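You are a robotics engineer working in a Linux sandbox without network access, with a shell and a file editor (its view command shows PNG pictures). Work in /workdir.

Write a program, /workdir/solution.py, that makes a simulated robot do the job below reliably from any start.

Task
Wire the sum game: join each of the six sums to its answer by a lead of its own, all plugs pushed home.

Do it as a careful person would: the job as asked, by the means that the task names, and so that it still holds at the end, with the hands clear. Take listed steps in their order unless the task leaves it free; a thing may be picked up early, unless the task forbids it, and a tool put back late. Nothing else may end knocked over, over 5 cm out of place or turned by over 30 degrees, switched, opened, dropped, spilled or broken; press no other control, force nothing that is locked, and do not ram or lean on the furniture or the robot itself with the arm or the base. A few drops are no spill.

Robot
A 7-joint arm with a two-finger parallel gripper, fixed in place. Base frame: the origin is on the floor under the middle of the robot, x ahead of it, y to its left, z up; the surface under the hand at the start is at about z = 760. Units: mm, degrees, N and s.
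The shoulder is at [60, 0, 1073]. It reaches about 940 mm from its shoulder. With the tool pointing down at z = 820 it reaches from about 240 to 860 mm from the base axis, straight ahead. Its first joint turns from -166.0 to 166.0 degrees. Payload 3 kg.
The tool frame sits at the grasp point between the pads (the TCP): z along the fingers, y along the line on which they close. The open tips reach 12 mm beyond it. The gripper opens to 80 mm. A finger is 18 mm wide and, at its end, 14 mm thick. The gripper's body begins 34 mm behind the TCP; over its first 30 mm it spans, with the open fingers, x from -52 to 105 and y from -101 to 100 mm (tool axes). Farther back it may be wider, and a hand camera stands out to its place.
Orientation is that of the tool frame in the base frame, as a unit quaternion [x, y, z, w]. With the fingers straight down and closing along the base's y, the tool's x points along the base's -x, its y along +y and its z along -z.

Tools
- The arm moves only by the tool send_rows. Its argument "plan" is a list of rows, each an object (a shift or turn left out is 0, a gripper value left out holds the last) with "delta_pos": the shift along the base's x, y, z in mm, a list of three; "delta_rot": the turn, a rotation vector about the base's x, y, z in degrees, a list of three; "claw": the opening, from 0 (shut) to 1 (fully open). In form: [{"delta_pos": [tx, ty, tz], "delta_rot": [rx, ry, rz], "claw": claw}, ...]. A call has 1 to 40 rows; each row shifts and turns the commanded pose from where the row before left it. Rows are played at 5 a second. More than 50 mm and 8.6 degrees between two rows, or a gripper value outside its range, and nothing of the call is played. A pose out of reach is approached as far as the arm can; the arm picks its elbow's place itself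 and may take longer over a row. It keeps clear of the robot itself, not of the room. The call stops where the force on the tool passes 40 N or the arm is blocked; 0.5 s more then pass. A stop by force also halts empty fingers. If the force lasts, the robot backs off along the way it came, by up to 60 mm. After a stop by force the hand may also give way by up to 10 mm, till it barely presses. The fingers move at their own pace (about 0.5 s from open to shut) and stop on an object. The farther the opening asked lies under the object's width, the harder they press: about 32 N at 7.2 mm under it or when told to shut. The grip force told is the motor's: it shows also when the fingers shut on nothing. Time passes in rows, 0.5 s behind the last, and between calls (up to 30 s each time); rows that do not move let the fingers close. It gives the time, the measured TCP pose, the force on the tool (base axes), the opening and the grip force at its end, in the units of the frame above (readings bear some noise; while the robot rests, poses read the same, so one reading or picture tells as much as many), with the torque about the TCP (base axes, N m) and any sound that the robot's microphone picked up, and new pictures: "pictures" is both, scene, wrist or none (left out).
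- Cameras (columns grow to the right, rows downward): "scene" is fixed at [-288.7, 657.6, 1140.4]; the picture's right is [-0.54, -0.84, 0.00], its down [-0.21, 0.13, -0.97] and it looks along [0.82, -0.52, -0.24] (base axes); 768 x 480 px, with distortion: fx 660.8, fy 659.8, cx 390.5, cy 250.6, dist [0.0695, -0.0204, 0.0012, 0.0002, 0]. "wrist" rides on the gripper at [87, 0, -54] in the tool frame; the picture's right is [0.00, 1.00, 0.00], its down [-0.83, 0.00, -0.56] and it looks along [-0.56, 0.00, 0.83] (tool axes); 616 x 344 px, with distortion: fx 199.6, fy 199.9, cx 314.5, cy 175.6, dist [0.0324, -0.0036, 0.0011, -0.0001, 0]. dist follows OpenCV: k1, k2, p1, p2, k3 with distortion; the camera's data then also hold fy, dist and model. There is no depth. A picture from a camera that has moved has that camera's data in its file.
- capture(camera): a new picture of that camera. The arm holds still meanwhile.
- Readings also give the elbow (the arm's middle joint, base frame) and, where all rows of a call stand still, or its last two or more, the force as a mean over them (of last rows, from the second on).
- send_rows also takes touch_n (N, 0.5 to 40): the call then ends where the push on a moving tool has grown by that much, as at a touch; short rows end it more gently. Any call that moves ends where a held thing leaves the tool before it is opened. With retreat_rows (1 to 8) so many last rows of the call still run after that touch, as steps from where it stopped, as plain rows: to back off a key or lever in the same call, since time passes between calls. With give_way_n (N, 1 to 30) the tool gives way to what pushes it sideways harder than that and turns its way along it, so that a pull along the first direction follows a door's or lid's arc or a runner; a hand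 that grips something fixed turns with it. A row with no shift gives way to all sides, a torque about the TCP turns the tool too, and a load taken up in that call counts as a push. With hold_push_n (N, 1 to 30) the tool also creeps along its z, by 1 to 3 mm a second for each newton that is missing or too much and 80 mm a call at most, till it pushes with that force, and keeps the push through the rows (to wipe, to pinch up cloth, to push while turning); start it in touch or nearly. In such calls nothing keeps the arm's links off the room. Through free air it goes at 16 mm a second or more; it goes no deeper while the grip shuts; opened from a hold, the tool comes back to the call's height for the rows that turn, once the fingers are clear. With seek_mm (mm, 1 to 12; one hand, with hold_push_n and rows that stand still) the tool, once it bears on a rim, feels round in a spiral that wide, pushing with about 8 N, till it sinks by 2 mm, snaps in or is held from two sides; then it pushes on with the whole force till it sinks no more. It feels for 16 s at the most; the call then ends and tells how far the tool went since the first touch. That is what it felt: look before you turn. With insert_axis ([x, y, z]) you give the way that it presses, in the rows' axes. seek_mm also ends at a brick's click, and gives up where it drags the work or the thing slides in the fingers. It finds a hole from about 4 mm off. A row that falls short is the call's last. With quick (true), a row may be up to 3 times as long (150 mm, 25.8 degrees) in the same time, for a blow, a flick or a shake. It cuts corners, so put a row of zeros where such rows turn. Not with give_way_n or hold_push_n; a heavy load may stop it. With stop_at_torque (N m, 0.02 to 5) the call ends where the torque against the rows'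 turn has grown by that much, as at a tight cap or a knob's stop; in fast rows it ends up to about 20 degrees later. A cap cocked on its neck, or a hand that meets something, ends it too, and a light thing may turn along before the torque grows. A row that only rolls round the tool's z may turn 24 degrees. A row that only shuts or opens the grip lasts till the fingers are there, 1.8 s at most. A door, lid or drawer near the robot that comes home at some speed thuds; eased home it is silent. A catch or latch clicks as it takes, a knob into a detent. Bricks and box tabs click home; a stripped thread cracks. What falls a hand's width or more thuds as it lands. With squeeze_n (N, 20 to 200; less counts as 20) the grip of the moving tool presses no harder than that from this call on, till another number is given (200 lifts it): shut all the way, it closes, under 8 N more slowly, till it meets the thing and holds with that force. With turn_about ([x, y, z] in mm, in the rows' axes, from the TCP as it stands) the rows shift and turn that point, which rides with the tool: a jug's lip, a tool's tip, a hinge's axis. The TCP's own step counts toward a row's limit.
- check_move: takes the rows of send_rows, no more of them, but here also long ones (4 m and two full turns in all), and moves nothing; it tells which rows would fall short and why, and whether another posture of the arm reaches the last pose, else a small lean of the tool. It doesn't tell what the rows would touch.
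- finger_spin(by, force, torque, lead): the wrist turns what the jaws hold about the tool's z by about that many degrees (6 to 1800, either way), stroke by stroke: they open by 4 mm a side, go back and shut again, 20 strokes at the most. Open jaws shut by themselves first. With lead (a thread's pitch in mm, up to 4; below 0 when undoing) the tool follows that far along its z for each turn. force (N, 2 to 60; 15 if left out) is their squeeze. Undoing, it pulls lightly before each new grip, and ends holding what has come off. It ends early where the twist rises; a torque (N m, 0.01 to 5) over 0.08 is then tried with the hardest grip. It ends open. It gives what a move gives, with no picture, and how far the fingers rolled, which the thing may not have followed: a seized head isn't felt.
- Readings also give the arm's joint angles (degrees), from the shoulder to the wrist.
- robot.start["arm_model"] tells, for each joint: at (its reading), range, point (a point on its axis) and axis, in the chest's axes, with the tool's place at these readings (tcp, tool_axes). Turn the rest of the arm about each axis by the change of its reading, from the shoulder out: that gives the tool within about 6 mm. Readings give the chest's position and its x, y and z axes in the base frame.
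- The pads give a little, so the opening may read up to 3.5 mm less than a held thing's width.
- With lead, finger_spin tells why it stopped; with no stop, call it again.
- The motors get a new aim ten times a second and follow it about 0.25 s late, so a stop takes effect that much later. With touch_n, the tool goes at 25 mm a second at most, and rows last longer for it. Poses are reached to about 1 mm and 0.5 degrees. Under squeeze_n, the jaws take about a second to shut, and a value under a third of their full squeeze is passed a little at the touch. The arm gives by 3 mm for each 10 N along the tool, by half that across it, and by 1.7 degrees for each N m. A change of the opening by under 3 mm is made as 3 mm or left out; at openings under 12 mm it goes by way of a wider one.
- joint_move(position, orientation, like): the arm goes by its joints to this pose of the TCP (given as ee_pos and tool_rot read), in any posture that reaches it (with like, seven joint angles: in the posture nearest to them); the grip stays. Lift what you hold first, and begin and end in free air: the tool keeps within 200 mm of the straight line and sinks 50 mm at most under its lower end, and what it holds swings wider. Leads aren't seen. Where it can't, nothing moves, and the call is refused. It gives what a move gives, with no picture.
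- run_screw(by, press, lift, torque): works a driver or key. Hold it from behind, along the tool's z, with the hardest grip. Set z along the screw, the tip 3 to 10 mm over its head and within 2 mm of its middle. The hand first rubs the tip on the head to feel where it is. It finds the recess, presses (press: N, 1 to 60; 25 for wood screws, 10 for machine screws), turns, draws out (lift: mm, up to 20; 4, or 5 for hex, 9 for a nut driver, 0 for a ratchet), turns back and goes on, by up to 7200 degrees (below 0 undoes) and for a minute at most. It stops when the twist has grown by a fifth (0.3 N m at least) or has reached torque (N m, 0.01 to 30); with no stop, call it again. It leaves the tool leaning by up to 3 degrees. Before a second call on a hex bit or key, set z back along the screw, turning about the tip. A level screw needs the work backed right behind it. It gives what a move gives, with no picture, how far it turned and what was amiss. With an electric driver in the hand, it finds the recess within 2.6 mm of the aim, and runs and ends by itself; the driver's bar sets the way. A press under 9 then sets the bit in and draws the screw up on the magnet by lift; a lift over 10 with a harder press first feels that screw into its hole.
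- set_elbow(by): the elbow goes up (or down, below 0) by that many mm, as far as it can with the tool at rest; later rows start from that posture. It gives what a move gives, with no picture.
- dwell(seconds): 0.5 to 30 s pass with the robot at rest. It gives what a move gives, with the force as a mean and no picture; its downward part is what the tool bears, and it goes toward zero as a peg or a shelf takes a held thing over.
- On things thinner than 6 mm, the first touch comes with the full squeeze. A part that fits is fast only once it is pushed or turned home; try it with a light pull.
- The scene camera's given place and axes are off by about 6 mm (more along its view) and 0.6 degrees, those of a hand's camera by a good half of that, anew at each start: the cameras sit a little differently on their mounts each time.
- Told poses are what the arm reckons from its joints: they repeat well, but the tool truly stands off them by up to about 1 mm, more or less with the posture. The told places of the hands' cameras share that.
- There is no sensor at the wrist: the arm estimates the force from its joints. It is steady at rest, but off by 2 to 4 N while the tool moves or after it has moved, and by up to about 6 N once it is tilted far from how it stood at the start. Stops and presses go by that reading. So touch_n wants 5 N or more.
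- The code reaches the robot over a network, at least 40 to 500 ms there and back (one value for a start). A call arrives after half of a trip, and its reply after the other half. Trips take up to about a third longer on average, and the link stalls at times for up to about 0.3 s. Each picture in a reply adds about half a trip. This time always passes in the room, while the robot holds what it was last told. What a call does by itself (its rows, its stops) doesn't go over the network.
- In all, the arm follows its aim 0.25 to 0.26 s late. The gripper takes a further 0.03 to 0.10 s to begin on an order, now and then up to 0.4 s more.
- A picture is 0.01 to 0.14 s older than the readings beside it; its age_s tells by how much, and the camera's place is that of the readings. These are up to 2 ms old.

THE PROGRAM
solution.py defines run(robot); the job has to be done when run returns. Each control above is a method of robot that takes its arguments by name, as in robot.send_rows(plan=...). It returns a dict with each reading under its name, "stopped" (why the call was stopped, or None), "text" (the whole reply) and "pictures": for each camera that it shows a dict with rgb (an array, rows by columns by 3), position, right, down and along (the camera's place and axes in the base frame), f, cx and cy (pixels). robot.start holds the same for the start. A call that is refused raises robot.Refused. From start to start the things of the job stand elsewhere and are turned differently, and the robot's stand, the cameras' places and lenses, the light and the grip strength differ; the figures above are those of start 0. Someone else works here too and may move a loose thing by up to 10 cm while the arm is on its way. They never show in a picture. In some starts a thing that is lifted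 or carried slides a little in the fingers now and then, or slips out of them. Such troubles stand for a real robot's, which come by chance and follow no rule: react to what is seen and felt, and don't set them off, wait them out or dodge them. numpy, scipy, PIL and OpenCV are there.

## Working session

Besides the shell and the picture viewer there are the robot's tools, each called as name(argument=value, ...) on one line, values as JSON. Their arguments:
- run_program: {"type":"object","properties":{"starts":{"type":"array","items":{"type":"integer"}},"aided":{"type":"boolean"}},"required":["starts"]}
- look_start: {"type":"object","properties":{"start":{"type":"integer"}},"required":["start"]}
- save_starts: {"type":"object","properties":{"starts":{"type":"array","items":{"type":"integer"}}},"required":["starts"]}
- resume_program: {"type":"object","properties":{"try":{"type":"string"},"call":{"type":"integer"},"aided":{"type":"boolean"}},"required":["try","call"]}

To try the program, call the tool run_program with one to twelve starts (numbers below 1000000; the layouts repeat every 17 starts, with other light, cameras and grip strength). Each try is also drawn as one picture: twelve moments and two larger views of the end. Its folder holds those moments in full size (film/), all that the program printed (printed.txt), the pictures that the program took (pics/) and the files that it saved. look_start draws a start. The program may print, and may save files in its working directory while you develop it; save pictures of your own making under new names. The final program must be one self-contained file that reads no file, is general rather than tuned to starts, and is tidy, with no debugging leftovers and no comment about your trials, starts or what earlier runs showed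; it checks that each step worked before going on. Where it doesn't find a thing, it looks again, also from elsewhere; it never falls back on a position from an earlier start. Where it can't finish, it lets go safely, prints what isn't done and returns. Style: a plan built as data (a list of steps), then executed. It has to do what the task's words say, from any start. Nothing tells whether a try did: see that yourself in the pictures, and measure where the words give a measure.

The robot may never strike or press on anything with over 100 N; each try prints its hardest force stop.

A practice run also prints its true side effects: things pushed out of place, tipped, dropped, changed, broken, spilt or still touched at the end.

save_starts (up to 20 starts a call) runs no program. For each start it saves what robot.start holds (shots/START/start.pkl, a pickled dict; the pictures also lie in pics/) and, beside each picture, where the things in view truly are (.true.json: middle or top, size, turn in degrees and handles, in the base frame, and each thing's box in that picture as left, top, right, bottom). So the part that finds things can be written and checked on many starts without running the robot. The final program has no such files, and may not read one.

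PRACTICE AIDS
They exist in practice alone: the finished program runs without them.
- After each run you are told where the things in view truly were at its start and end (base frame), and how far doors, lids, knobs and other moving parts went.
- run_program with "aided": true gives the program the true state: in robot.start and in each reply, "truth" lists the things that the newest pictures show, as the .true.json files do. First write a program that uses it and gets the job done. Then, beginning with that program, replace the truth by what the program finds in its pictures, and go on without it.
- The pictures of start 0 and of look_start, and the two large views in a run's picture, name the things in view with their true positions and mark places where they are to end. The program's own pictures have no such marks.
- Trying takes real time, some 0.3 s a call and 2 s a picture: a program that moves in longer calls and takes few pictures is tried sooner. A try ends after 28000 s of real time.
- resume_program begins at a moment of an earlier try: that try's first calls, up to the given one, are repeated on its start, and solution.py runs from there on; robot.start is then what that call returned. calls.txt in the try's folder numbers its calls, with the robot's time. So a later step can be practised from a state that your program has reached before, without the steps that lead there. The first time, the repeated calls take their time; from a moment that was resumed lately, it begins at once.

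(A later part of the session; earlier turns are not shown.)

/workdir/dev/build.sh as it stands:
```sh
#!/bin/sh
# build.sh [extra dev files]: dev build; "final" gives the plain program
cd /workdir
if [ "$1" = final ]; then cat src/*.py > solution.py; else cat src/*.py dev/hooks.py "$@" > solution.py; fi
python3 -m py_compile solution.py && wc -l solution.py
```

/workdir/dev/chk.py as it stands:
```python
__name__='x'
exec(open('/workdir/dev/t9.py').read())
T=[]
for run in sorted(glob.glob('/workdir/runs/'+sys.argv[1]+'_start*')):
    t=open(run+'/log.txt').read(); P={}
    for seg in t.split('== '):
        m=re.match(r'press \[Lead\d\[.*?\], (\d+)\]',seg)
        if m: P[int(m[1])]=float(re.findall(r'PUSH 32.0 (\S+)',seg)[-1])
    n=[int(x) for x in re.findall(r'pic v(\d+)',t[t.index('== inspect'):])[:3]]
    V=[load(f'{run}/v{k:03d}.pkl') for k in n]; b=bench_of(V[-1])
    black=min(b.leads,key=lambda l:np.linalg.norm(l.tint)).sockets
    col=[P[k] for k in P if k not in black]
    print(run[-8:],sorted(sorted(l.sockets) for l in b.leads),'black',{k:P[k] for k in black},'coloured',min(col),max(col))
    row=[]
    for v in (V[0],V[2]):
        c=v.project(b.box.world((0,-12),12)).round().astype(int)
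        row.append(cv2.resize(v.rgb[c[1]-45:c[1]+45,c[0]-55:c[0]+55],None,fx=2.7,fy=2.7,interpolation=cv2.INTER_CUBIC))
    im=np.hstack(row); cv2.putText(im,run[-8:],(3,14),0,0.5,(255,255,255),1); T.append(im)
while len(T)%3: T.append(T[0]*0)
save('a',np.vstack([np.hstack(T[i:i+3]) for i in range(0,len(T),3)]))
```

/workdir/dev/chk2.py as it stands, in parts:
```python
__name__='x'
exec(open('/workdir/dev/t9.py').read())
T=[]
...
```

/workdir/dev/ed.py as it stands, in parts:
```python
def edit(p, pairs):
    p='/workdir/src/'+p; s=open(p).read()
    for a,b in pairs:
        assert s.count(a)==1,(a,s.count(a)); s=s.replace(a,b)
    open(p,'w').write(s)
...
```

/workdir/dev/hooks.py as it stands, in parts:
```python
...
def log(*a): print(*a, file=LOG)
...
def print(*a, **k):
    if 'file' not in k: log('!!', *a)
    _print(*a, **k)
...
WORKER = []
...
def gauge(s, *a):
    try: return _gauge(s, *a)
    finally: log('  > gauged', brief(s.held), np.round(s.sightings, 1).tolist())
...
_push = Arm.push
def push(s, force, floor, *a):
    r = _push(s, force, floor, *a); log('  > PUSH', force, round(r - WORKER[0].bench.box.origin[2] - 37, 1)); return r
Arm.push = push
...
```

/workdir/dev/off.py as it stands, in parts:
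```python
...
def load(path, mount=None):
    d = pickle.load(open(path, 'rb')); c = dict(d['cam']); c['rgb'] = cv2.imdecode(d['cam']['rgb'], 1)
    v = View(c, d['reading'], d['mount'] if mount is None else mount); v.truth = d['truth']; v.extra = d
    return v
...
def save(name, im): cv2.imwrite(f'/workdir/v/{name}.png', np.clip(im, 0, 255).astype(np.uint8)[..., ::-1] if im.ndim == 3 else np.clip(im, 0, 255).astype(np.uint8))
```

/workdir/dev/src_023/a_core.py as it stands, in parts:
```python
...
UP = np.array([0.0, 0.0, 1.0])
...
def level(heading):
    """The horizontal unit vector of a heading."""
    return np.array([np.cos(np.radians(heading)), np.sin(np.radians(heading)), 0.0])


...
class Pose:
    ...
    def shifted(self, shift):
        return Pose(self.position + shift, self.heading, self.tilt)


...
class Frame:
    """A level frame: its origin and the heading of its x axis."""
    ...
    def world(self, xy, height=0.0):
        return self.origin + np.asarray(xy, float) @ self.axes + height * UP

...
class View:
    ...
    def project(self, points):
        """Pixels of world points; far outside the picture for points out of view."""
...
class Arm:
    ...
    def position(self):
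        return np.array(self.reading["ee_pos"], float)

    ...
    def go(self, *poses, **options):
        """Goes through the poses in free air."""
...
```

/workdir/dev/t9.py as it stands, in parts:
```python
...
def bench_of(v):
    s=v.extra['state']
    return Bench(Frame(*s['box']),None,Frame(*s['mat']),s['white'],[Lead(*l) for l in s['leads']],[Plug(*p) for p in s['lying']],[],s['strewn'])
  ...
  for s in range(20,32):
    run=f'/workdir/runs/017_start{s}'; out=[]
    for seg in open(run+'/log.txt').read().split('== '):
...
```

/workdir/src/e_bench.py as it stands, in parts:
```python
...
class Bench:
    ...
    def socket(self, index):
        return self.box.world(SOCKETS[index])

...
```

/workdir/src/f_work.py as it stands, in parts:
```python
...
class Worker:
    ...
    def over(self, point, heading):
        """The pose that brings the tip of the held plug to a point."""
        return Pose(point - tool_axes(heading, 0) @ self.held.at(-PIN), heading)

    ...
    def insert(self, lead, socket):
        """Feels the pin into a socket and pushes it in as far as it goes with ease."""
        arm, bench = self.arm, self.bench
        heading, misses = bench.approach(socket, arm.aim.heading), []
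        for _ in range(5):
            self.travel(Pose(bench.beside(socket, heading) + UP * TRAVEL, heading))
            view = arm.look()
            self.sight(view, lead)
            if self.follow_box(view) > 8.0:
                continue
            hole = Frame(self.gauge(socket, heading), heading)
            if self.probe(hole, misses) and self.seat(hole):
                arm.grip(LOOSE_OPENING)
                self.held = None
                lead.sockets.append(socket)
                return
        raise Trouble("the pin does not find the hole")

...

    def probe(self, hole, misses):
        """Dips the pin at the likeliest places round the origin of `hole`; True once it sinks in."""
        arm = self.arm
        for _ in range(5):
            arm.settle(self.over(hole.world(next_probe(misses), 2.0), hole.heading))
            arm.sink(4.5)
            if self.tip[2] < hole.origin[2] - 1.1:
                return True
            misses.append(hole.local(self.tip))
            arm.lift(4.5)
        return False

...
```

run_program(starts=[102,105,106,109], aided=true)

```text
start 102: the program ran to its end; ended at 370 s after 228 calls; force stops 0; side effects: none; picture: runs/027_start102/film.png
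truly, at the start (base frame, mm): red lead middle [453.0, 530.0, 772.0]; red plug middle [435.0, 430.0, 775.0], turned 105.0 degrees; red plug middle [473.0, 430.0, 775.0], turned 171.0 degrees; blue lead middle [529.0, 530.0, 772.0]; blue plug middle [511.0, 431.0, 775.0], turned 158.0 degrees; blue plug middle [549.0, 431.0, 775.0], turned 82.0 degrees; green lead middle [605.0, 531.0, 772.0]; green plug middle [587.0, 431.0, 775.0], turned 16.0 degrees; green plug middle [625.0, 431.0, 775.0], turned 168.0 degrees; orange lead middle [457.0, -100.0, 772.0]; orange plug middle [438.0, -1.0, 775.0], turned 147.0 degrees; orange plug middle [475.0, -1.0, 775.0], turned 13.0 degrees; purple lead middle [533.0, -100.0, 772.0]; purple plug middle [514.0, 0.0, 775.0], turned 147.0 degrees; purple plug middle [551.0, 0.0, 775.0], turned 13.0 degrees; black lead middle [609.0, -99.0, 772.0]
truly, at the end (base frame, mm): red lead middle [453.0, 530.0, 772.0]; red plug middle [435.0, 430.0, 775.0], turned 104.0 degrees; red plug middle [473.0, 430.0, 775.0], turned 171.0 degrees; blue lead middle [529.0, 530.0, 772.0]; blue plug middle [511.0, 431.0, 775.0], turned 158.0 degrees; blue plug middle [549.0, 431.0, 775.0], turned 82.0 degrees; green lead middle [605.0, 531.0, 772.0]; green plug middle [587.0, 431.0, 775.0], turned 15.0 degrees; green plug middle [625.0, 431.0, 775.0], turned 169.0 degrees; orange lead middle [591.0, 182.0, 851.0]; orange plug middle [541.0, 90.0, 816.0], turned -91.0 degrees; orange plug middle [584.0, 289.0, 816.0], turned 159.0 degrees; purple lead middle [620.0, 95.0, 815.0]; purple plug middle [585.0, 191.0, 816.0], turned -68.0 degrees; purple plug middle [539.0, -9.0, 775.0], turned -52.0 degrees; black lead middle [609.0, -99.0, 772.0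]

start 105: the program ran to its end; ended at 335 s after 241 calls; force stops 0; side effects: none; picture: runs/027_start105/film.png
truly, at the start (base frame, mm): red lead middle [30.0, 617.0, 772.0]; red plug middle [87.0, 534.0, 775.0], turned 121.0 degrees; red plug middle [114.0, 560.0, 775.0], turned -143.0 degrees; blue lead middle [84.0, 671.0, 772.0]; blue plug middle [141.0, 587.0, 775.0], turned -160.0 degrees; blue plug middle [168.0, 614.0, 775.0], turned 152.0 degrees; green lead middle [138.0, 725.0, 772.0]; green plug middle [195.0, 641.0, 775.0], turned 57.0 degrees; green plug middle [222.0, 668.0, 775.0], turned -145.0 degrees; orange lead middle [476.0, 172.0, 772.0]; orange plug middle [392.0, 229.0, 775.0], turned -160.0 degrees; orange plug middle [419.0, 256.0, 775.0], turned 56.0 degrees; purple lead middle [529.0, 226.0, 772.0]; purple plug middle [446.0, 282.0, 775.0], turned -159.0 degrees; purple plug middle [473.0, 309.0, 775.0], turned 56.0 degrees; black lead middle [583.0, 280.0, 772.0]
truly, at the end (base frame, mm): red lead middle [30.0, 617.0, 772.0]; red plug middle [87.0, 534.0, 775.0], turned 122.0 degrees; red plug middle [114.0, 560.0, 775.0], turned -143.0 degrees; blue lead middle [84.0, 671.0, 772.0]; blue plug middle [141.0, 587.0, 775.0], turned -160.0 degrees; blue plug middle [168.0, 614.0, 775.0], turned 153.0 degrees; green lead middle [138.0, 725.0, 772.0]; green plug middle [195.0, 641.0, 775.0], turned 57.0 degrees; green plug middle [222.0, 668.0, 775.0], turned -145.0 degrees; orange lead middle [372.0, 467.0, 850.0]; orange plug middle [402.0, 366.0, 816.0], turned -49.0 degrees; orange plug middle [292.0, 538.0, 816.0], turned -158.0 degrees; purple lead middle [404.0, 360.0, 817.0]; purple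 plug middle [362.0, 469.0, 816.0], turned -39.0 degrees; purple plug middle [492.0, 232.0, 775.0], turned -152.0 degrees; black lead middle [583.0, 280.0, 772.0]

start 106: the program ran to its end; ended at 377 s after 265 calls; force stops 0; side effects: none; picture: runs/027_start106/film.png
truly, at the start (base frame, mm): red lead middle [508.0, 465.0, 772.0]; red plug middle [489.0, 366.0, 775.0], turned 76.0 degrees; red plug middle [527.0, 366.0, 775.0], turned 172.0 degrees; blue lead middle [583.0, 465.0, 772.0]; blue plug middle [565.0, 366.0, 775.0], turned 155.0 degrees; blue plug middle [603.0, 366.0, 775.0], turned 107.0 degrees; green lead middle [660.0, 465.0, 772.0]; green plug middle [641.0, 366.0, 775.0], turned 12.0 degrees; green plug middle [679.0, 366.0, 775.0], turned 170.0 degrees; orange lead middle [508.0, -165.0, 772.0]; orange plug middle [489.0, -65.0, 775.0], turned 155.0 degrees; orange plug middle [527.0, -65.0, 775.0], turned 11.0 degrees; purple lead middle [584.0, -165.0, 772.0]; purple plug middle [565.0, -65.0, 775.0], turned 156.0 degrees; purple plug middle [603.0, -65.0, 775.0], turned 11.0 degrees; black lead middle [660.0, -164.0, 772.0]
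truly, at the end (base frame, mm): red lead middle [508.0, 465.0, 772.0]; red plug middle [489.0, 366.0, 775.0], turned 92.0 degrees; red plug middle [527.0, 366.0, 775.0], turned 172.0 degrees; blue lead middle [583.0, 465.0, 772.0]; blue plug middle [565.0, 366.0, 775.0], turned 157.0 degrees; blue plug middle [603.0, 366.0, 775.0], turned 121.0 degrees; green lead middle [660.0, 465.0, 772.0]; green plug middle [641.0, 366.0, 775.0], turned 14.0 degrees; green plug middle [679.0, 366.0, 775.0], turned 171.0 degrees; orange lead middle [644.0, 117.0, 851.0]; orange plug middle [593.0, 24.0, 816.0], turned -97.0 degrees; orange plug middle [637.0, 224.0, 816.0], turned 158.0 degrees; purple lead middle [585.0, 20.0, 818.0]; purple plug middle [637.0, 126.0, 816.0], turned -97.0 degrees; purple plug middle [558.0, -133.0, 775.0], turned 166.0 degrees; black lead middle [660.0, -164.0, 772.0]

start 109: the program ran to its end; ended at 372 s after 236 calls; force stops 0; side effects: none; picture: runs/027_start109/film.png
truly, at the start (base frame, mm): red lead middle [-5.0, 652.0, 772.0]; red plug middle [52.0, 569.0, 775.0], turned 121.0 degrees; red plug middle [79.0, 596.0, 775.0], turned -143.0 degrees; blue lead middle [49.0, 706.0, 772.0]; blue plug middle [106.0, 623.0, 775.0], turned -160.0 degrees; blue plug middle [133.0, 649.0, 775.0], turned 152.0 degrees; green lead middle [102.0, 760.0, 772.0]; green plug middle [159.0, 676.0, 775.0], turned 57.0 degrees; green plug middle [186.0, 703.0, 775.0], turned -145.0 degrees; orange lead middle [440.0, 207.0, 772.0]; orange plug middle [357.0, 264.0, 775.0], turned -160.0 degrees; orange plug middle [384.0, 291.0, 775.0], turned 56.0 degrees; purple lead middle [494.0, 261.0, 772.0]; purple plug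 middle [411.0, 318.0, 775.0], turned -159.0 degrees; purple plug middle [437.0, 345.0, 775.0], turned 56.0 degrees; black lead middle [548.0, 315.0, 772.0]
truly, at the end (base frame, mm): red lead middle [-5.0, 652.0, 772.0]; red plug middle [52.0, 569.0, 775.0], turned 119.0 degrees; red plug middle [79.0, 596.0, 775.0], turned -143.0 degrees; blue lead middle [49.0, 706.0, 772.0]; blue plug middle [106.0, 623.0, 775.0], turned -160.0 degrees; blue plug middle [133.0, 650.0, 775.0], turned 150.0 degrees; green lead middle [102.0, 760.0, 772.0]; green plug middle [159.0, 676.0, 775.0], turned 57.0 degrees; green plug middle [186.0, 703.0, 775.0], turned -145.0 degrees; orange lead middle [338.0, 502.0, 850.0]; orange plug middle [367.0, 401.0, 816.0], turned -47.0 degrees; orange plug middle [257.0, 573.0, 816.0], turned -156.0 degrees; purple lead middle [364.0, 394.0, 818.0]; purple plug middle [326.0, 504.0, 816.0], turned -51.0 degrees; purple plug middle [451.0, 266.0, 775.0], turned -152.0 degrees; black lead middle [548.0, 315.0, 772.0]
truly, parts that move: pocket game power switch turns from 0 (shut) to 50 (open) degrees: -0 at the start, -0 to -0 on the way, -0 at the end
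```

```bash
cd /workdir; cat > dev/chk3.py <<'E'
__name__='x'
exec(open('/workdir/dev/t9.py').read())
R=[]
for run in sorted(glob.glob('/workdir/runs/'+sys.argv[1]+'_start*')):
    T=[]
    for f in sorted(glob.glob(run+'/v*.pkl')):
        v=load(f)
        if v.extra['tag'] not in ('peek','show'): continue
        b=bench_of(v); c=v.project(b.socket(3)).round().astype(int)
        im=cv2.resize(cv2.getRectSubPix(v.rgb,(130,100),(float(c[0]),float(c[1]))),None,fx=2.5,fy=2.5,interpolation=cv2.INTER_CUBIC)
        cv2.putText(im,run[-3:]+v.extra['tag'],(3,14),0,0.5,(255,255,255),1); T.append(im)
    R.append(np.hstack((T+[T[0]*0]*5)[:5]))
save('a',np.vstack(R))
E
python3 dev/chk3.py 027
```

```text
(no output)
```

View /workdir/v/a.png

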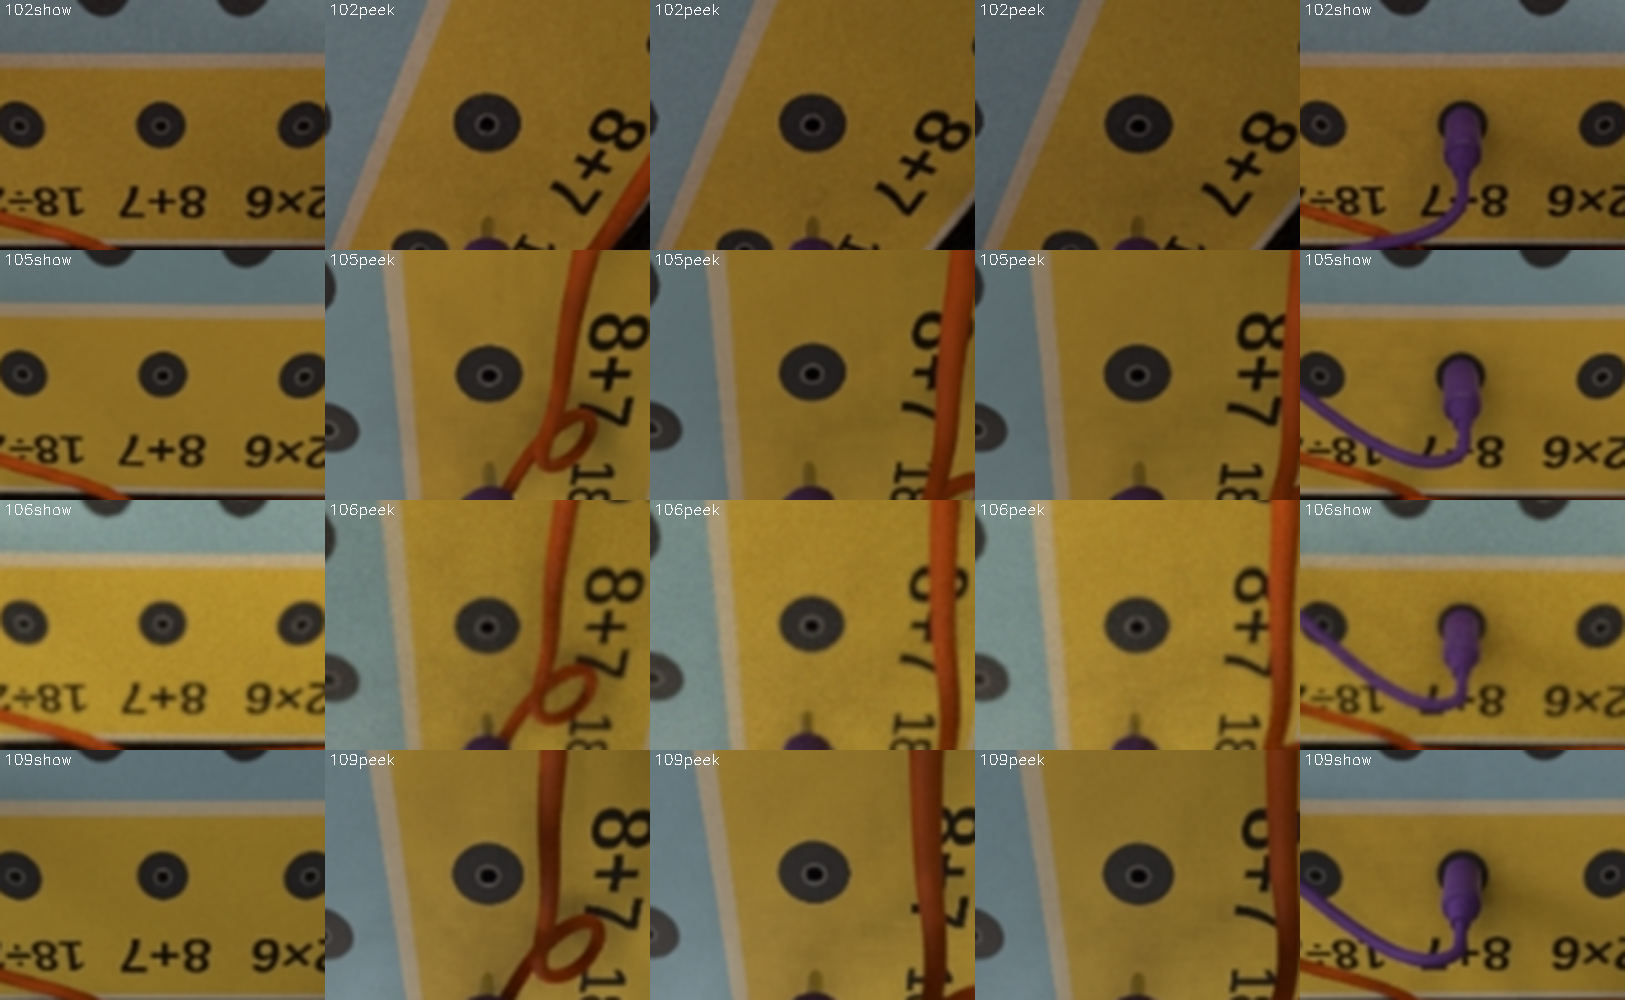

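```bash
cd /workdir; for s in 102 105 106 109; do grep 'PROBES\|gauged' runs/027_start$s/log.txt | tail -2 | cut -c1-130; done; grep -B3 -A3 'n3[0-9] dz\|n40 dz' runs/027_start105/log.txt | tail -22 | sed 's/ q\[[^]]*\]//' | cut -c1-110; for f in runs/024_start10[1356]/log.txt; do grep -B1 'PUSH 32' $f | grep -o 'F\[[^]]*\]' | sed 's/.*, //' | tr -d ']' | tr '\n' ' '; echo; done
```

```text
  > gauged Held([-3.  -0.3 31.1] a0.0 s0.00) [[-2.0, -0.0, 30.1], [-1.4, -0.6, 29.9]]
  > PROBES 0 [] hit [ 0.1 -0.1]
  > gauged Held([-3.5 -0.4 31. ] a0.0 s0.00) [[-2.1, -0.4, 29.5], [-0.9, -0.6, 28.4]]
  > PROBES 0 [] hit [ 0. -0.]
  > gauged Held([-2.2  0.4 30.9] a0.0 s0.00) [[-1.5, 0.5, 30.1], [-0.9, 0.5, 29.5]]
  > PROBES 0 [] hit [-0.2 -0.2]
  > gauged Held([-2.9 -0.4 31.2] a0.0 s0.00) [[-1.7, -0.4, 30.4], [-1.1, -0.2, 29.1]]
  > PROBES 0 [] hit [0.1 0. ]
   #201 pic v029 purple plug in tool [-4.1  0.7 20.2] tilt 1
   #202 t278 n3 dz-0.2 p[358.4, 470.3, 858.5] F[0.7, -1.2, 0.2] w10.6   
   #203 t279 n2 dz-8.6 p[358.3, 470.3, 850.2] F[0.1, -1.5, 0.1] w10.6   
   #204 t286 n35 dz-0.0 p[358.6, 470.6, 850.3] F[0.7, -1.9, -0.4] w10.6   
   #205 t288 n4 dz8.8 p[373.7, 454.1, 859.0] F[0.3, -1.4, 0.1] w10.6   
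   #207 pic v030 purple plug in tool [-4.   0.9 20.1] tilt 1
   #208 t290 n3 dz-0.0 p[358.2, 470.9, 859.5] F[0.7, -1.5, -0.4] w10.6   
   #209 t291 n2 dz-9.1 p[359.0, 469.8, 850.4] F[0.1, -1.4, 0.4] w10.6   
   #210 t292 n1 dz-0.1 p[358.3, 470.6, 850.2] F[0.6, -0.7, 0.8] w10.6   
   #211 t300 n40 dz-0.0 p[379.3, 476.5, 850.0] F[-1.8, -2.1, 0.4] w10.6   
   #212 t304 n14 dz0.0 p[358.5, 471.1, 850.1] F[0.8, -2.1, 0.5] w10.6   
   #213 t305 n4 dz8.8 p[374.4, 455.4, 859.0] F[0.5, -0.3, -0.6] w10.6   
   #215 pic v031 purple plug in tool [-2.9  0.9 19.9] tilt 1
1.1 0.7 0.6 1.0 0.4 -0.7 1.5 -0.4 2.5 2.4 2.2 2.2 
0.4 2.1 1.2 -0.9 0.0 1.0 0.7 -0.1 1.9 2.1 -1.4 0.7 
1.8 2.2 2.4 2.8 2.3 2.1 2.9 0.8 2.2 -0.3 6.4 6.5 2.0 
2.8 2.4 1.1 3.2 2.8 0.7 1.5 2.1 1.8 2.2 4.8 1.7 
```

```bash
cd /workdir; python3 - <<'E'
exec(open('dev/ed.py').read())
edit('f_work.py',[
('''            hole = Frame(self.gauge(socket, heading), heading)
''','''            hole = Frame(self.gauge(socket, heading), heading)
            self.sweep(hole)
'''),
('''    def probe(self, hole, misses):''','''    def sweep(self, hole):
        """Strokes the pin outwards all round a socket, just above the top: a cord under the plug would keep it out."""
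        stroke = ((0, 7.0), (0, 1.4), (0, 1.4), (17, 1.4), (17, 1.4), (17, 7.0))
        poses = [self.over(hole.world(level(way)[:2] * reach, height), hole.heading)
                 for way in range(0, 360, 60) for reach, height in stroke]
        self.arm.go(self.arm.aim.shifted(UP * 5.0), *poses, poses[0], step=6.0)

    def probe(self, hole, misses):'''),
])
E
python3 - <<'E'
s=open('/workdir/dev/hooks.py').read()
s=s.replace("r = _push(s, force, floor, *a); log('  > PUSH', force, round(r - WORKER[0].bench.box.origin[2] - 37, 1)); return r","r = _push(s, force, floor, *a); log('  > REBOUND', force, round(s.position[2] - r, 1)); log('  > PUSH', force, round(r - WORKER[0].bench.box.origin[2] - 37, 1)); return r")
open('/workdir/dev/hooks.py','w').write(s)
E
cat > dev/reb.py <<'E'
import sys,glob,re
for run in sorted(glob.glob('/workdir/runs/'+sys.argv[1]+'_start*')):
    t=open(run+'/log.txt').read(); out=[]
    for seg in t.split('== '):
        m=re.match(r'press \[Lead\d\[.*?\], (\d+)\]',seg)
        if m:
            for r,p in re.findall(r'REBOUND 32.0 (\S+)\n  > PUSH 32.0 (\S+)',seg):
                if float(r)>0.35 or m[1] in '39': out.append(f'{m[1]}:{p}/{r}')
    misses=[int(x) for x in re.findall(r'PROBES (\d+)',t)]
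    print(run[-8:],' '.join(out),'| misses',misses)
E
dev/build.sh
```

```text
1635 solution.py
```

run_program(starts=[34,37,39,43,102,105,106,107,109], aided=true)

```text
start 34: the program ran to its end; ended at 1251 s after 782 calls; force stops 0; side effects: none; picture: runs/028_start34/film.png
truly, at the start (base frame, mm): red lead middle [454.0, 529.0, 772.0]; red plug middle [435.0, 430.0, 775.0], turned 105.0 degrees; red plug middle [473.0, 430.0, 775.0], turned 171.0 degrees; blue lead middle [529.0, 530.0, 772.0]; blue plug middle [511.0, 430.0, 775.0], turned 158.0 degrees; blue plug middle [549.0, 431.0, 775.0], turned 82.0 degrees; green lead middle [606.0, 530.0, 772.0]; green plug middle [587.0, 431.0, 775.0], turned 16.0 degrees; green plug middle [625.0, 431.0, 775.0], turned 168.0 degrees; orange lead middle [457.0, -100.0, 772.0]; orange plug middle [438.0, -1.0, 775.0], turned 146.0 degrees; orange plug middle [475.0, -1.0, 775.0], turned 13.0 degrees; purple lead middle [533.0, -100.0, 772.0]; purple plug middle [514.0, -1.0, 775.0], turned 147.0 degrees; purple plug middle [551.0, 0.0, 775.0], turned 13.0 degrees; black lead middle [609.0, -99.0, 772.0]
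truly, at the end (base frame, mm): red lead middle [597.0, 307.0, 838.0]; red plug middle [540.0, 341.0, 816.0], turned -98.0 degrees; red plug middle [585.0, 240.0, 816.0], turned 47.0 degrees; blue lead middle [542.0, 284.0, 834.0]; blue plug middle [584.0, 338.0, 816.0], turned -103.0 degrees; blue plug middle [541.0, 173.0, 816.0], turned 50.0 degrees; green lead middle [569.0, 203.0, 867.0]; green plug middle [541.0, 299.0, 816.0], turned -86.0 degrees; green plug middle [586.0, 93.0, 816.0], turned -41.0 degrees; orange lead middle [573.0, 184.0, 835.0]; orange plug middle [542.0, 89.0, 816.0], turned -81.0 degrees; orange plug middle [585.0, 289.0, 816.0], turned 151.0 degrees; purple lead middle [601.0, 102.0, 854.0]; purple plug middle [541.0, 131.0, 816.0], turned -58.0 degrees; purple plug middle [585.0, 142.0, 816.0], turned 96.0 degrees; black lead middle [573.0, 170.0, 856.0]
All sums are joined to their answers.

start 37: the program ran to its end; ended at 1273 s after 777 calls; force stops 0; side effects: none; picture: runs/028_start37/film.png
truly, at the start (base frame, mm): red lead middle [30.0, 617.0, 772.0]; red plug middle [87.0, 534.0, 775.0], turned 121.0 degrees; red plug middle [114.0, 560.0, 775.0], turned -143.0 degrees; blue lead middle [84.0, 671.0, 772.0]; blue plug middle [141.0, 587.0, 775.0], turned -160.0 degrees; blue plug middle [168.0, 614.0, 775.0], turned 152.0 degrees; green lead middle [138.0, 725.0, 772.0]; green plug middle [195.0, 641.0, 775.0], turned 57.0 degrees; green plug middle [222.0, 668.0, 775.0], turned -145.0 degrees; orange lead middle [476.0, 172.0, 772.0]; orange plug middle [392.0, 229.0, 775.0], turned -160.0 degrees; orange plug middle [419.0, 256.0, 775.0], turned 56.0 degrees; purple lead middle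 [530.0, 226.0, 772.0]; purple plug middle [446.0, 282.0, 775.0], turned -159.0 degrees; purple plug middle [473.0, 309.0, 775.0], turned 56.0 degrees; black lead middle [583.0, 280.0, 772.0]
truly, at the end (base frame, mm): red lead middle [289.0, 560.0, 838.0]; red plug middle [225.0, 544.0, 816.0], turned -56.0 degrees; red plug middle [327.0, 504.0, 816.0], turned 81.0 degrees; blue lead middle [268.0, 505.0, 832.0]; blue plug middle [258.0, 573.0, 816.0], turned -66.0 degrees; blue plug middle [343.0, 426.0, 816.0], turned 77.0 degrees; green lead middle [344.0, 469.0, 871.0]; green plug middle [254.0, 515.0, 816.0], turned -49.0 degrees; green plug middle [431.0, 400.0, 816.0], turned 4.0 degrees; orange lead middle [358.0, 456.0, 835.0]; orange plug middle [402.0, 366.0, 816.0], turned -35.0 degrees; orange plug middle [293.0, 538.0, 816.0], turned -160.0 degrees; purple lead middle [437.0, 412.0, 855.0]; purple plug middle [373.0, 396.0, 816.0], turned -13.0 degrees; purple plug middle [396.0, 434.0, 816.0], turned 148.0 degrees; black lead middle [371.0, 438.0, 861.0]
All sums are joined to their answers.

start 39: the program ran to its end; ended at 1276 s after 800 calls; force stops 0; side effects: none; picture: runs/028_start39/film.png
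truly, at the start (base frame, mm): red lead middle [508.0, 565.0, 772.0]; red plug middle [489.0, 466.0, 775.0], turned 76.0 degrees; red plug middle [527.0, 466.0, 775.0], turned 172.0 degrees; blue lead middle [583.0, 565.0, 772.0]; blue plug middle [565.0, 466.0, 775.0], turned 155.0 degrees; blue plug middle [603.0, 466.0, 775.0], turned 107.0 degrees; green lead middle [660.0, 565.0, 772.0]; green plug middle [641.0, 466.0, 775.0], turned 12.0 degrees; green plug middle [679.0, 466.0, 775.0], turned 170.0 degrees; orange lead middle [508.0, -65.0, 772.0]; orange plug middle [489.0, 35.0, 775.0], turned 155.0 degrees; orange plug middle [527.0, 35.0, 775.0], turned 11.0 degrees; purple lead middle [584.0, -65.0, 772.0]; purple plug middle [565.0, 35.0, 775.0], turned 156.0 degrees; purple plug middle [603.0, 35.0, 775.0], turned 11.0 degrees; black lead middle [660.0, -64.0, 772.0]
truly, at the end (base frame, mm): red lead middle [650.0, 342.0, 839.0]; red plug middle [593.0, 376.0, 816.0], turned -104.0 degrees; red plug middle [637.0, 275.0, 816.0], turned 42.0 degrees; blue lead middle [595.0, 320.0, 835.0]; blue plug middle [637.0, 373.0, 816.0], turned -117.0 degrees; blue plug middle [593.0, 209.0, 816.0], turned 54.0 degrees; green lead middle [618.0, 240.0, 849.0]; green plug middle [593.0, 334.0, 816.0], turned -66.0 degrees; green plug middle [637.0, 128.0, 816.0], turned -21.0 degrees; orange lead middle [622.0, 222.0, 832.0]; orange plug middle [593.0, 124.0, 816.0], turned -73.0 degrees; orange plug middle [637.0, 324.0, 816.0], turned 152.0 degrees; purple lead middle [650.0, 131.0, 855.0]; purple plug middle [594.0, 166.0, 816.0], turned -59.0 degrees; purple plug middle [637.0, 177.0, 816.0], turned 113.0 degrees; black lead middle [625.0, 194.0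, 861.0]
All sums are joined to their answers.

start 43: the program ran to its end; ended at 1445 s after 792 calls; force stops 0; side effects: none; picture: runs/028_start43/film.png
truly, at the start (base frame, mm): red lead middle [508.0, 465.0, 772.0]; red plug middle [489.0, 366.0, 775.0], turned 76.0 degrees; red plug middle [527.0, 366.0, 775.0], turned 172.0 degrees; blue lead middle [584.0, 465.0, 772.0]; blue plug middle [565.0, 366.0, 775.0], turned 155.0 degrees; blue plug middle [603.0, 366.0, 775.0], turned 107.0 degrees; green lead middle [660.0, 465.0, 772.0]; green plug middle [641.0, 366.0, 775.0], turned 12.0 degrees; green plug middle [679.0, 366.0, 775.0], turned 170.0 degrees; orange lead middle [508.0, -165.0, 772.0]; orange plug middle [489.0, -66.0, 775.0], turned 155.0 degrees; orange plug middle [527.0, -66.0, 775.0], turned 11.0 degrees; purple lead middle [584.0, -165.0, 772.0]; purple plug middle [565.0, -66.0, 775.0], turned 156.0 degrees; purple plug middle [603.0, -66.0, 775.0], turned 11.0 degrees; black lead middle [660.0, -165.0, 772.0]
truly, at the end (base frame, mm): red lead middle [652.0, 242.0, 839.0]; red plug middle [594.0, 276.0, 816.0], turned -107.0 degrees; red plug middle [638.0, 175.0, 816.0], turned 36.0 degrees; blue lead middle [597.0, 218.0, 833.0]; blue plug middle [638.0, 273.0, 816.0], turned -114.0 degrees; blue plug middle [594.0, 109.0, 816.0], turned 53.0 degrees; green lead middle [624.0, 137.0, 857.0]; green plug middle [594.0, 234.0, 816.0], turned -100.0 degrees; green plug middle [638.0, 28.0, 816.0], turned -41.0 degrees; orange lead middle [626.0, 120.0, 835.0]; orange plug middle [594.0, 24.0, 816.0], turned -73.0 degrees; orange plug middle [638.0, 224.0, 816.0], turned 165.0 degrees; purple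 lead middle [635.0, 27.0, 837.0]; purple plug middle [594.0, 66.0, 816.0], turned -70.0 degrees; purple plug middle [638.0, 77.0, 816.0], turned 95.0 degrees; black lead middle [631.0, 91.0, 861.0]
All sums are joined to their answers.

start 102: the program ran to its end; ended at 1332 s after 766 calls; force stops 0; side effects: none; picture: runs/028_start102/film.png
truly, at the start (base frame, mm): red lead middle [453.0, 530.0, 772.0]; red plug middle [435.0, 430.0, 775.0], turned 105.0 degrees; red plug middle [473.0, 430.0, 775.0], turned 171.0 degrees; blue lead middle [529.0, 530.0, 772.0]; blue plug middle [511.0, 431.0, 775.0], turned 158.0 degrees; blue plug middle [549.0, 431.0, 775.0], turned 82.0 degrees; green lead middle [605.0, 531.0, 772.0]; green plug middle [587.0, 431.0, 775.0], turned 16.0 degrees; green plug middle [625.0, 431.0, 775.0], turned 168.0 degrees; orange lead middle [457.0, -100.0, 772.0]; orange plug middle [438.0, -1.0, 775.0], turned 147.0 degrees; orange plug middle [475.0, -1.0, 775.0], turned 13.0 degrees; purple lead middle [533.0, -100.0, 772.0]; purple plug middle [514.0, 0.0, 775.0], turned 147.0 degrees; purple plug middle [551.0, 0.0, 775.0], turned 13.0 degrees; black lead middle [609.0, -99.0, 772.0]
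truly, at the end (base frame, mm): red lead middle [597.0, 307.0, 839.0]; red plug middle [541.0, 341.0, 816.0], turned -102.0 degrees; red plug middle [585.0, 240.0, 816.0], turned 39.0 degrees; blue lead middle [542.0, 285.0, 833.0]; blue plug middle [585.0, 338.0, 816.0], turned -102.0 degrees; blue plug middle [541.0, 174.0, 816.0], turned 39.0 degrees; green lead middle [570.0, 206.0, 859.0]; green plug middle [541.0, 300.0, 816.0], turned -86.0 degrees; green plug middle [586.0, 93.0, 816.0], turned -39.0 degrees; orange lead middle [572.0, 185.0, 836.0]; orange plug middle [541.0, 90.0, 816.0], turned -75.0 degrees; orange plug middle [585.0, 289.0, 816.0], turned 153.0 degrees; purple lead middle [583.0, 92.0, 837.0]; purple plug middle [541.0, 132.0, 816.0], turned -57.0 degrees; purple plug middle [585.0, 142.0, 816.0], turned 84.0 degrees; black lead middle [588.0, 162.0, 857.0]
All sums are joined to their answers.

start 105: the program ran to its end; ended at 1221 s after 792 calls; force stops 0; side effects: none; picture: runs/028_start105/film.png
truly, at the start (base frame, mm): red lead middle [30.0, 617.0, 772.0]; red plug middle [87.0, 534.0, 775.0], turned 121.0 degrees; red plug middle [114.0, 560.0, 775.0], turned -143.0 degrees; blue lead middle [84.0, 671.0, 772.0]; blue plug middle [141.0, 587.0, 775.0], turned -160.0 degrees; blue plug middle [168.0, 614.0, 775.0], turned 152.0 degrees; green lead middle [138.0, 725.0, 772.0]; green plug middle [195.0, 641.0, 775.0], turned 57.0 degrees; green plug middle [222.0, 668.0, 775.0], turned -145.0 degrees; orange lead middle [476.0, 172.0, 772.0]; orange plug middle [392.0, 229.0, 775.0], turned -160.0 degrees; orange plug middle [419.0, 256.0, 775.0], turned 56.0 degrees; purple lead middle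 [529.0, 226.0, 772.0]; purple plug middle [446.0, 282.0, 775.0], turned -159.0 degrees; purple plug middle [473.0, 309.0, 775.0], turned 56.0 degrees; black lead middle [583.0, 280.0, 772.0]
truly, at the end (base frame, mm): red lead middle [288.0, 560.0, 839.0]; red plug middle [225.0, 544.0, 816.0], turned -49.0 degrees; red plug middle [327.0, 504.0, 816.0], turned 97.0 degrees; blue lead middle [268.0, 505.0, 833.0]; blue plug middle [258.0, 573.0, 816.0], turned -67.0 degrees; blue plug middle [343.0, 426.0, 816.0], turned 93.0 degrees; green lead middle [343.0, 468.0, 870.0]; green plug middle [254.0, 515.0, 816.0], turned -42.0 degrees; green plug middle [431.0, 400.0, 816.0], turned 5.0 degrees; orange lead middle [354.0, 456.0, 833.0]; orange plug middle [403.0, 366.0, 816.0], turned -34.0 degrees; orange plug middle [293.0, 538.0, 816.0], turned -164.0 degrees; purple lead middle [437.0, 418.0, 855.0]; purple plug middle [373.0, 396.0, 816.0], turned -12.0 degrees; purple plug middle [397.0, 434.0, 816.0], turned 158.0 degrees; black lead middle [375.0, 435.0, 862.0]
All sums are joined to their answers.

start 106: the program ran to its end; ended at 1311 s after 830 calls; force stops 0; side effects: none; picture: runs/028_start106/film.png
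truly, at the start (base frame, mm): red lead middle [508.0, 465.0, 772.0]; red plug middle [489.0, 366.0, 775.0], turned 76.0 degrees; red plug middle [527.0, 366.0, 775.0], turned 172.0 degrees; blue lead middle [583.0, 465.0, 772.0]; blue plug middle [565.0, 366.0, 775.0], turned 155.0 degrees; blue plug middle [603.0, 366.0, 775.0], turned 107.0 degrees; green lead middle [660.0, 465.0, 772.0]; green plug middle [641.0, 366.0, 775.0], turned 12.0 degrees; green plug middle [679.0, 366.0, 775.0], turned 170.0 degrees; orange lead middle [508.0, -165.0, 772.0]; orange plug middle [489.0, -65.0, 775.0], turned 155.0 degrees; orange plug middle [527.0, -65.0, 775.0], turned 11.0 degrees; purple lead middle [584.0, -165.0, 772.0]; purple plug middle [565.0, -65.0, 775.0], turned 156.0 degrees; purple plug middle [603.0, -65.0, 775.0], turned 11.0 degrees; black lead middle [660.0, -164.0, 772.0]
truly, at the end (base frame, mm): red lead middle [650.0, 242.0, 839.0]; red plug middle [593.0, 276.0, 816.0], turned -93.0 degrees; red plug middle [638.0, 175.0, 816.0], turned 49.0 degrees; blue lead middle [600.0, 217.0, 830.0]; blue plug middle [637.0, 273.0, 816.0], turned -102.0 degrees; blue plug middle [594.0, 108.0, 816.0], turned 51.0 degrees; green lead middle [611.0, 133.0, 844.0]; green plug middle [593.0, 234.0, 816.0], turned -102.0 degrees; green plug middle [638.0, 28.0, 816.0], turned -39.0 degrees; orange lead middle [619.0, 124.0, 836.0]; orange plug middle [594.0, 24.0, 816.0], turned -72.0 degrees; orange plug middle [637.0, 224.0, 816.0], turned 154.0 degrees; purple lead middle [661.0, 63.0, 836.0]; purple plug middle [594.0, 66.0, 816.0], turned -60.0 degrees; purple plug middle [638.0, 77.0, 816.0], turned 107.0 degrees; black lead middle [623.0, 92.0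, 858.0]
All sums are joined to their answers.

start 107: the program ran to its end; ended at 1308 s after 815 calls; force stops 0; side effects: none; picture: runs/028_start107/film.png
truly, at the start (base frame, mm): red lead middle [508.0, 565.0, 772.0]; red plug middle [489.0, 466.0, 775.0], turned 76.0 degrees; red plug middle [527.0, 466.0, 775.0], turned 172.0 degrees; blue lead middle [583.0, 565.0, 772.0]; blue plug middle [565.0, 466.0, 775.0], turned 155.0 degrees; blue plug middle [603.0, 466.0, 775.0], turned 107.0 degrees; green lead middle [660.0, 565.0, 772.0]; green plug middle [641.0, 466.0, 775.0], turned 12.0 degrees; green plug middle [679.0, 466.0, 775.0], turned 170.0 degrees; orange lead middle [508.0, -65.0, 772.0]; orange plug middle [489.0, 35.0, 775.0], turned 155.0 degrees; orange plug middle [527.0, 35.0, 775.0], turned 11.0 degrees; purple lead middle [584.0, -65.0, 772.0]; purple plug middle [565.0, 35.0, 775.0], turned 156.0 degrees; purple plug middle [603.0, 35.0, 775.0], turned 11.0 degrees; black lead middle [660.0, -64.0, 772.0]
truly, at the end (base frame, mm): red lead middle [650.0, 342.0, 839.0]; red plug middle [593.0, 376.0, 816.0], turned -94.0 degrees; red plug middle [637.0, 275.0, 816.0], turned 38.0 degrees; blue lead middle [594.0, 320.0, 835.0]; blue plug middle [637.0, 373.0, 816.0], turned -113.0 degrees; blue plug middle [593.0, 209.0, 816.0], turned 55.0 degrees; green lead middle [615.0, 243.0, 850.0]; green plug middle [593.0, 334.0, 816.0], turned -68.0 degrees; green plug middle [637.0, 128.0, 816.0], turned -22.0 degrees; orange lead middle [622.0, 222.0, 838.0]; orange plug middle [593.0, 124.0, 816.0], turned -66.0 degrees; orange plug middle [637.0, 324.0, 816.0], turned 154.0 degrees; purple lead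 middle [660.0, 154.0, 839.0]; purple plug middle [594.0, 166.0, 816.0], turned -71.0 degrees; purple plug middle [637.0, 177.0, 816.0], turned 115.0 degrees; black lead middle [626.0, 197.0, 861.0]
All sums are joined to their answers.

start 109: the program ran to its end; ended at 1341 s after 791 calls; force stops 1, the hardest at 40 N; side effects: none; picture: runs/028_start109/film.png
truly, at the start (base frame, mm): red lead middle [-5.0, 652.0, 772.0]; red plug middle [52.0, 569.0, 775.0], turned 121.0 degrees; red plug middle [79.0, 596.0, 775.0], turned -143.0 degrees; blue lead middle [49.0, 706.0, 772.0]; blue plug middle [106.0, 623.0, 775.0], turned -160.0 degrees; blue plug middle [133.0, 649.0, 775.0], turned 152.0 degrees; green lead middle [102.0, 760.0, 772.0]; green plug middle [159.0, 676.0, 775.0], turned 57.0 degrees; green plug middle [186.0, 703.0, 775.0], turned -145.0 degrees; orange lead middle [440.0, 207.0, 772.0]; orange plug middle [357.0, 264.0, 775.0], turned -160.0 degrees; orange plug middle [384.0, 291.0, 775.0], turned 56.0 degrees; purple lead middle [494.0, 261.0, 772.0]; purple plug middle [411.0, 318.0, 775.0], turned -159.0 degrees; purple plug middle [437.0, 345.0, 775.0], turned 56.0 degrees; black lead middle [548.0, 315.0, 772.0]
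truly, at the end (base frame, mm): red lead middle [254.0, 596.0, 838.0]; red plug middle [189.0, 580.0, 816.0], turned -59.0 degrees; red plug middle [292.0, 539.0, 816.0], turned 78.0 degrees; blue lead middle [230.0, 540.0, 837.0]; blue plug middle [223.0, 608.0, 816.0], turned -71.0 degrees; blue plug middle [308.0, 461.0, 816.0], turned 97.0 degrees; green lead middle [308.0, 502.0, 868.0]; green plug middle [219.0, 550.0, 816.0], turned -44.0 degrees; green plug middle [396.0, 435.0, 816.0], turned 3.0 degrees; orange lead middle [316.0, 492.0, 834.0]; orange plug middle [367.0, 402.0, 816.0], turned -35.0 degrees; orange plug middle [257.0, 574.0, 816.0], turned -160.0 degrees; purple lead middle [401.0, 456.0, 854.0]; purple plug middle [338.0, 431.0, 816.0], turned -11.0 degrees; purple plug middle [361.0, 470.0, 816.0], turned 141.0 degrees; black lead middle [344.0, 474.0, 860.0]
truly, parts that move: pocket game power switch turns from 0 (shut) to 50 (open) degrees: -0 at the start, -0 to -0 on the way, -0 at the end
All sums are joined to their answers.
```

```bash
cd /workdir; python3 dev/reb.py 028; python3 dev/sum.py $(ls runs | grep 028_) 2>&1 | grep -v 'INSPECT\|red6' | cut -c1-200; grep -h 'passed its' runs/028_*/log.txt | cut -c1-120; python3 dev/chk.py 028 >/dev/null
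```

```text
start102 3:1.8/0.1 9:1.0/0.0 | misses [0, 0, 0, 0, 0, 0, 0, 0, 0, 0, 0, 1]
start105 3:4.0/1.3 3:2.9/1.5 9:1.0/0.1 | misses [0, 4, 0, 1, 0, 0, 0, 0, 0, 0, 0, 0]
start106 3:0.0/0.0 9:0.0/0.0 | misses [0, 1, 0, 5, 5, 0, 0, 0, 0, 0, 0, 0, 0]
start107 3:0.3/0.0 9:1.3/0.8 | misses [0, 0, 0, 0, 0, 0, 1, 3, 0, 0, 0, 0]
start109 3:2.0/1.6 9:-0.1/0.2 | misses [0, 3, 0, 0, 0, 0, 0, 0, 0, 0, 0, 0]
_start34 3:1.5/0.0 9:0.1/0.4 | misses [0, 0, 0, 1, 0, 0, 0, 0, 0, 0, 0, 0]
_start37 3:1.6/0.0 9:1.2/-0.2 | misses [0, 0, 0, 0, 0, 0, 0, 0, 0, 0, 0, 0]
_start39 3:2.9/0.9 9:-0.0/0.2 | misses [0, 0, 0, 0, 0, 0, 1, 0, 1, 0, 0, 0]
_start43 3:0.2/0.0 9:1.4/0.0 | misses [0, 0, 0, 1, 0, 0, 0, 0, 0, 0, 0, 0]
--- 028_start102
--- 028_start105
 pick#90(-97,-305,-145 g45/0) ins1#111 a2.5 m4 s1.4 P1.5
 pick#648(27,-206,89 g45/-8) ins3#675 a0.0 m0 s-1.0 P4.0 CLASPT2 P2.9
--- 028_start106
 pick#218(-97,300,146 g40/0) ins2#239 a0.0 m5x a0.1 m5 s-1.2 P1.6
--- 028_start107
 pick#403(26,206,-91 g15/12) DOWN pick#418(-126,274,170 g40/0) ins7#442 a-0.7 m1 s-3.2 P1.2
--- 028_start109
--- 028_start34
--- 028_start37
--- 028_start39
 pick#400(25,206,-91 g15/12) DOWN pick#415(-130,275,169 g40/0) ins7#439 a-1.2 m1 s-1.2 P0.9
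--- 028_start43
   #405 t678 n2 dz-3.5 p[309.5, 457.8, 842.4] F[4.5, -0.6, -0.9] w7.0 q[60, 18, 1, 133, -1, 28, -73]  stopped in row 2: 
```

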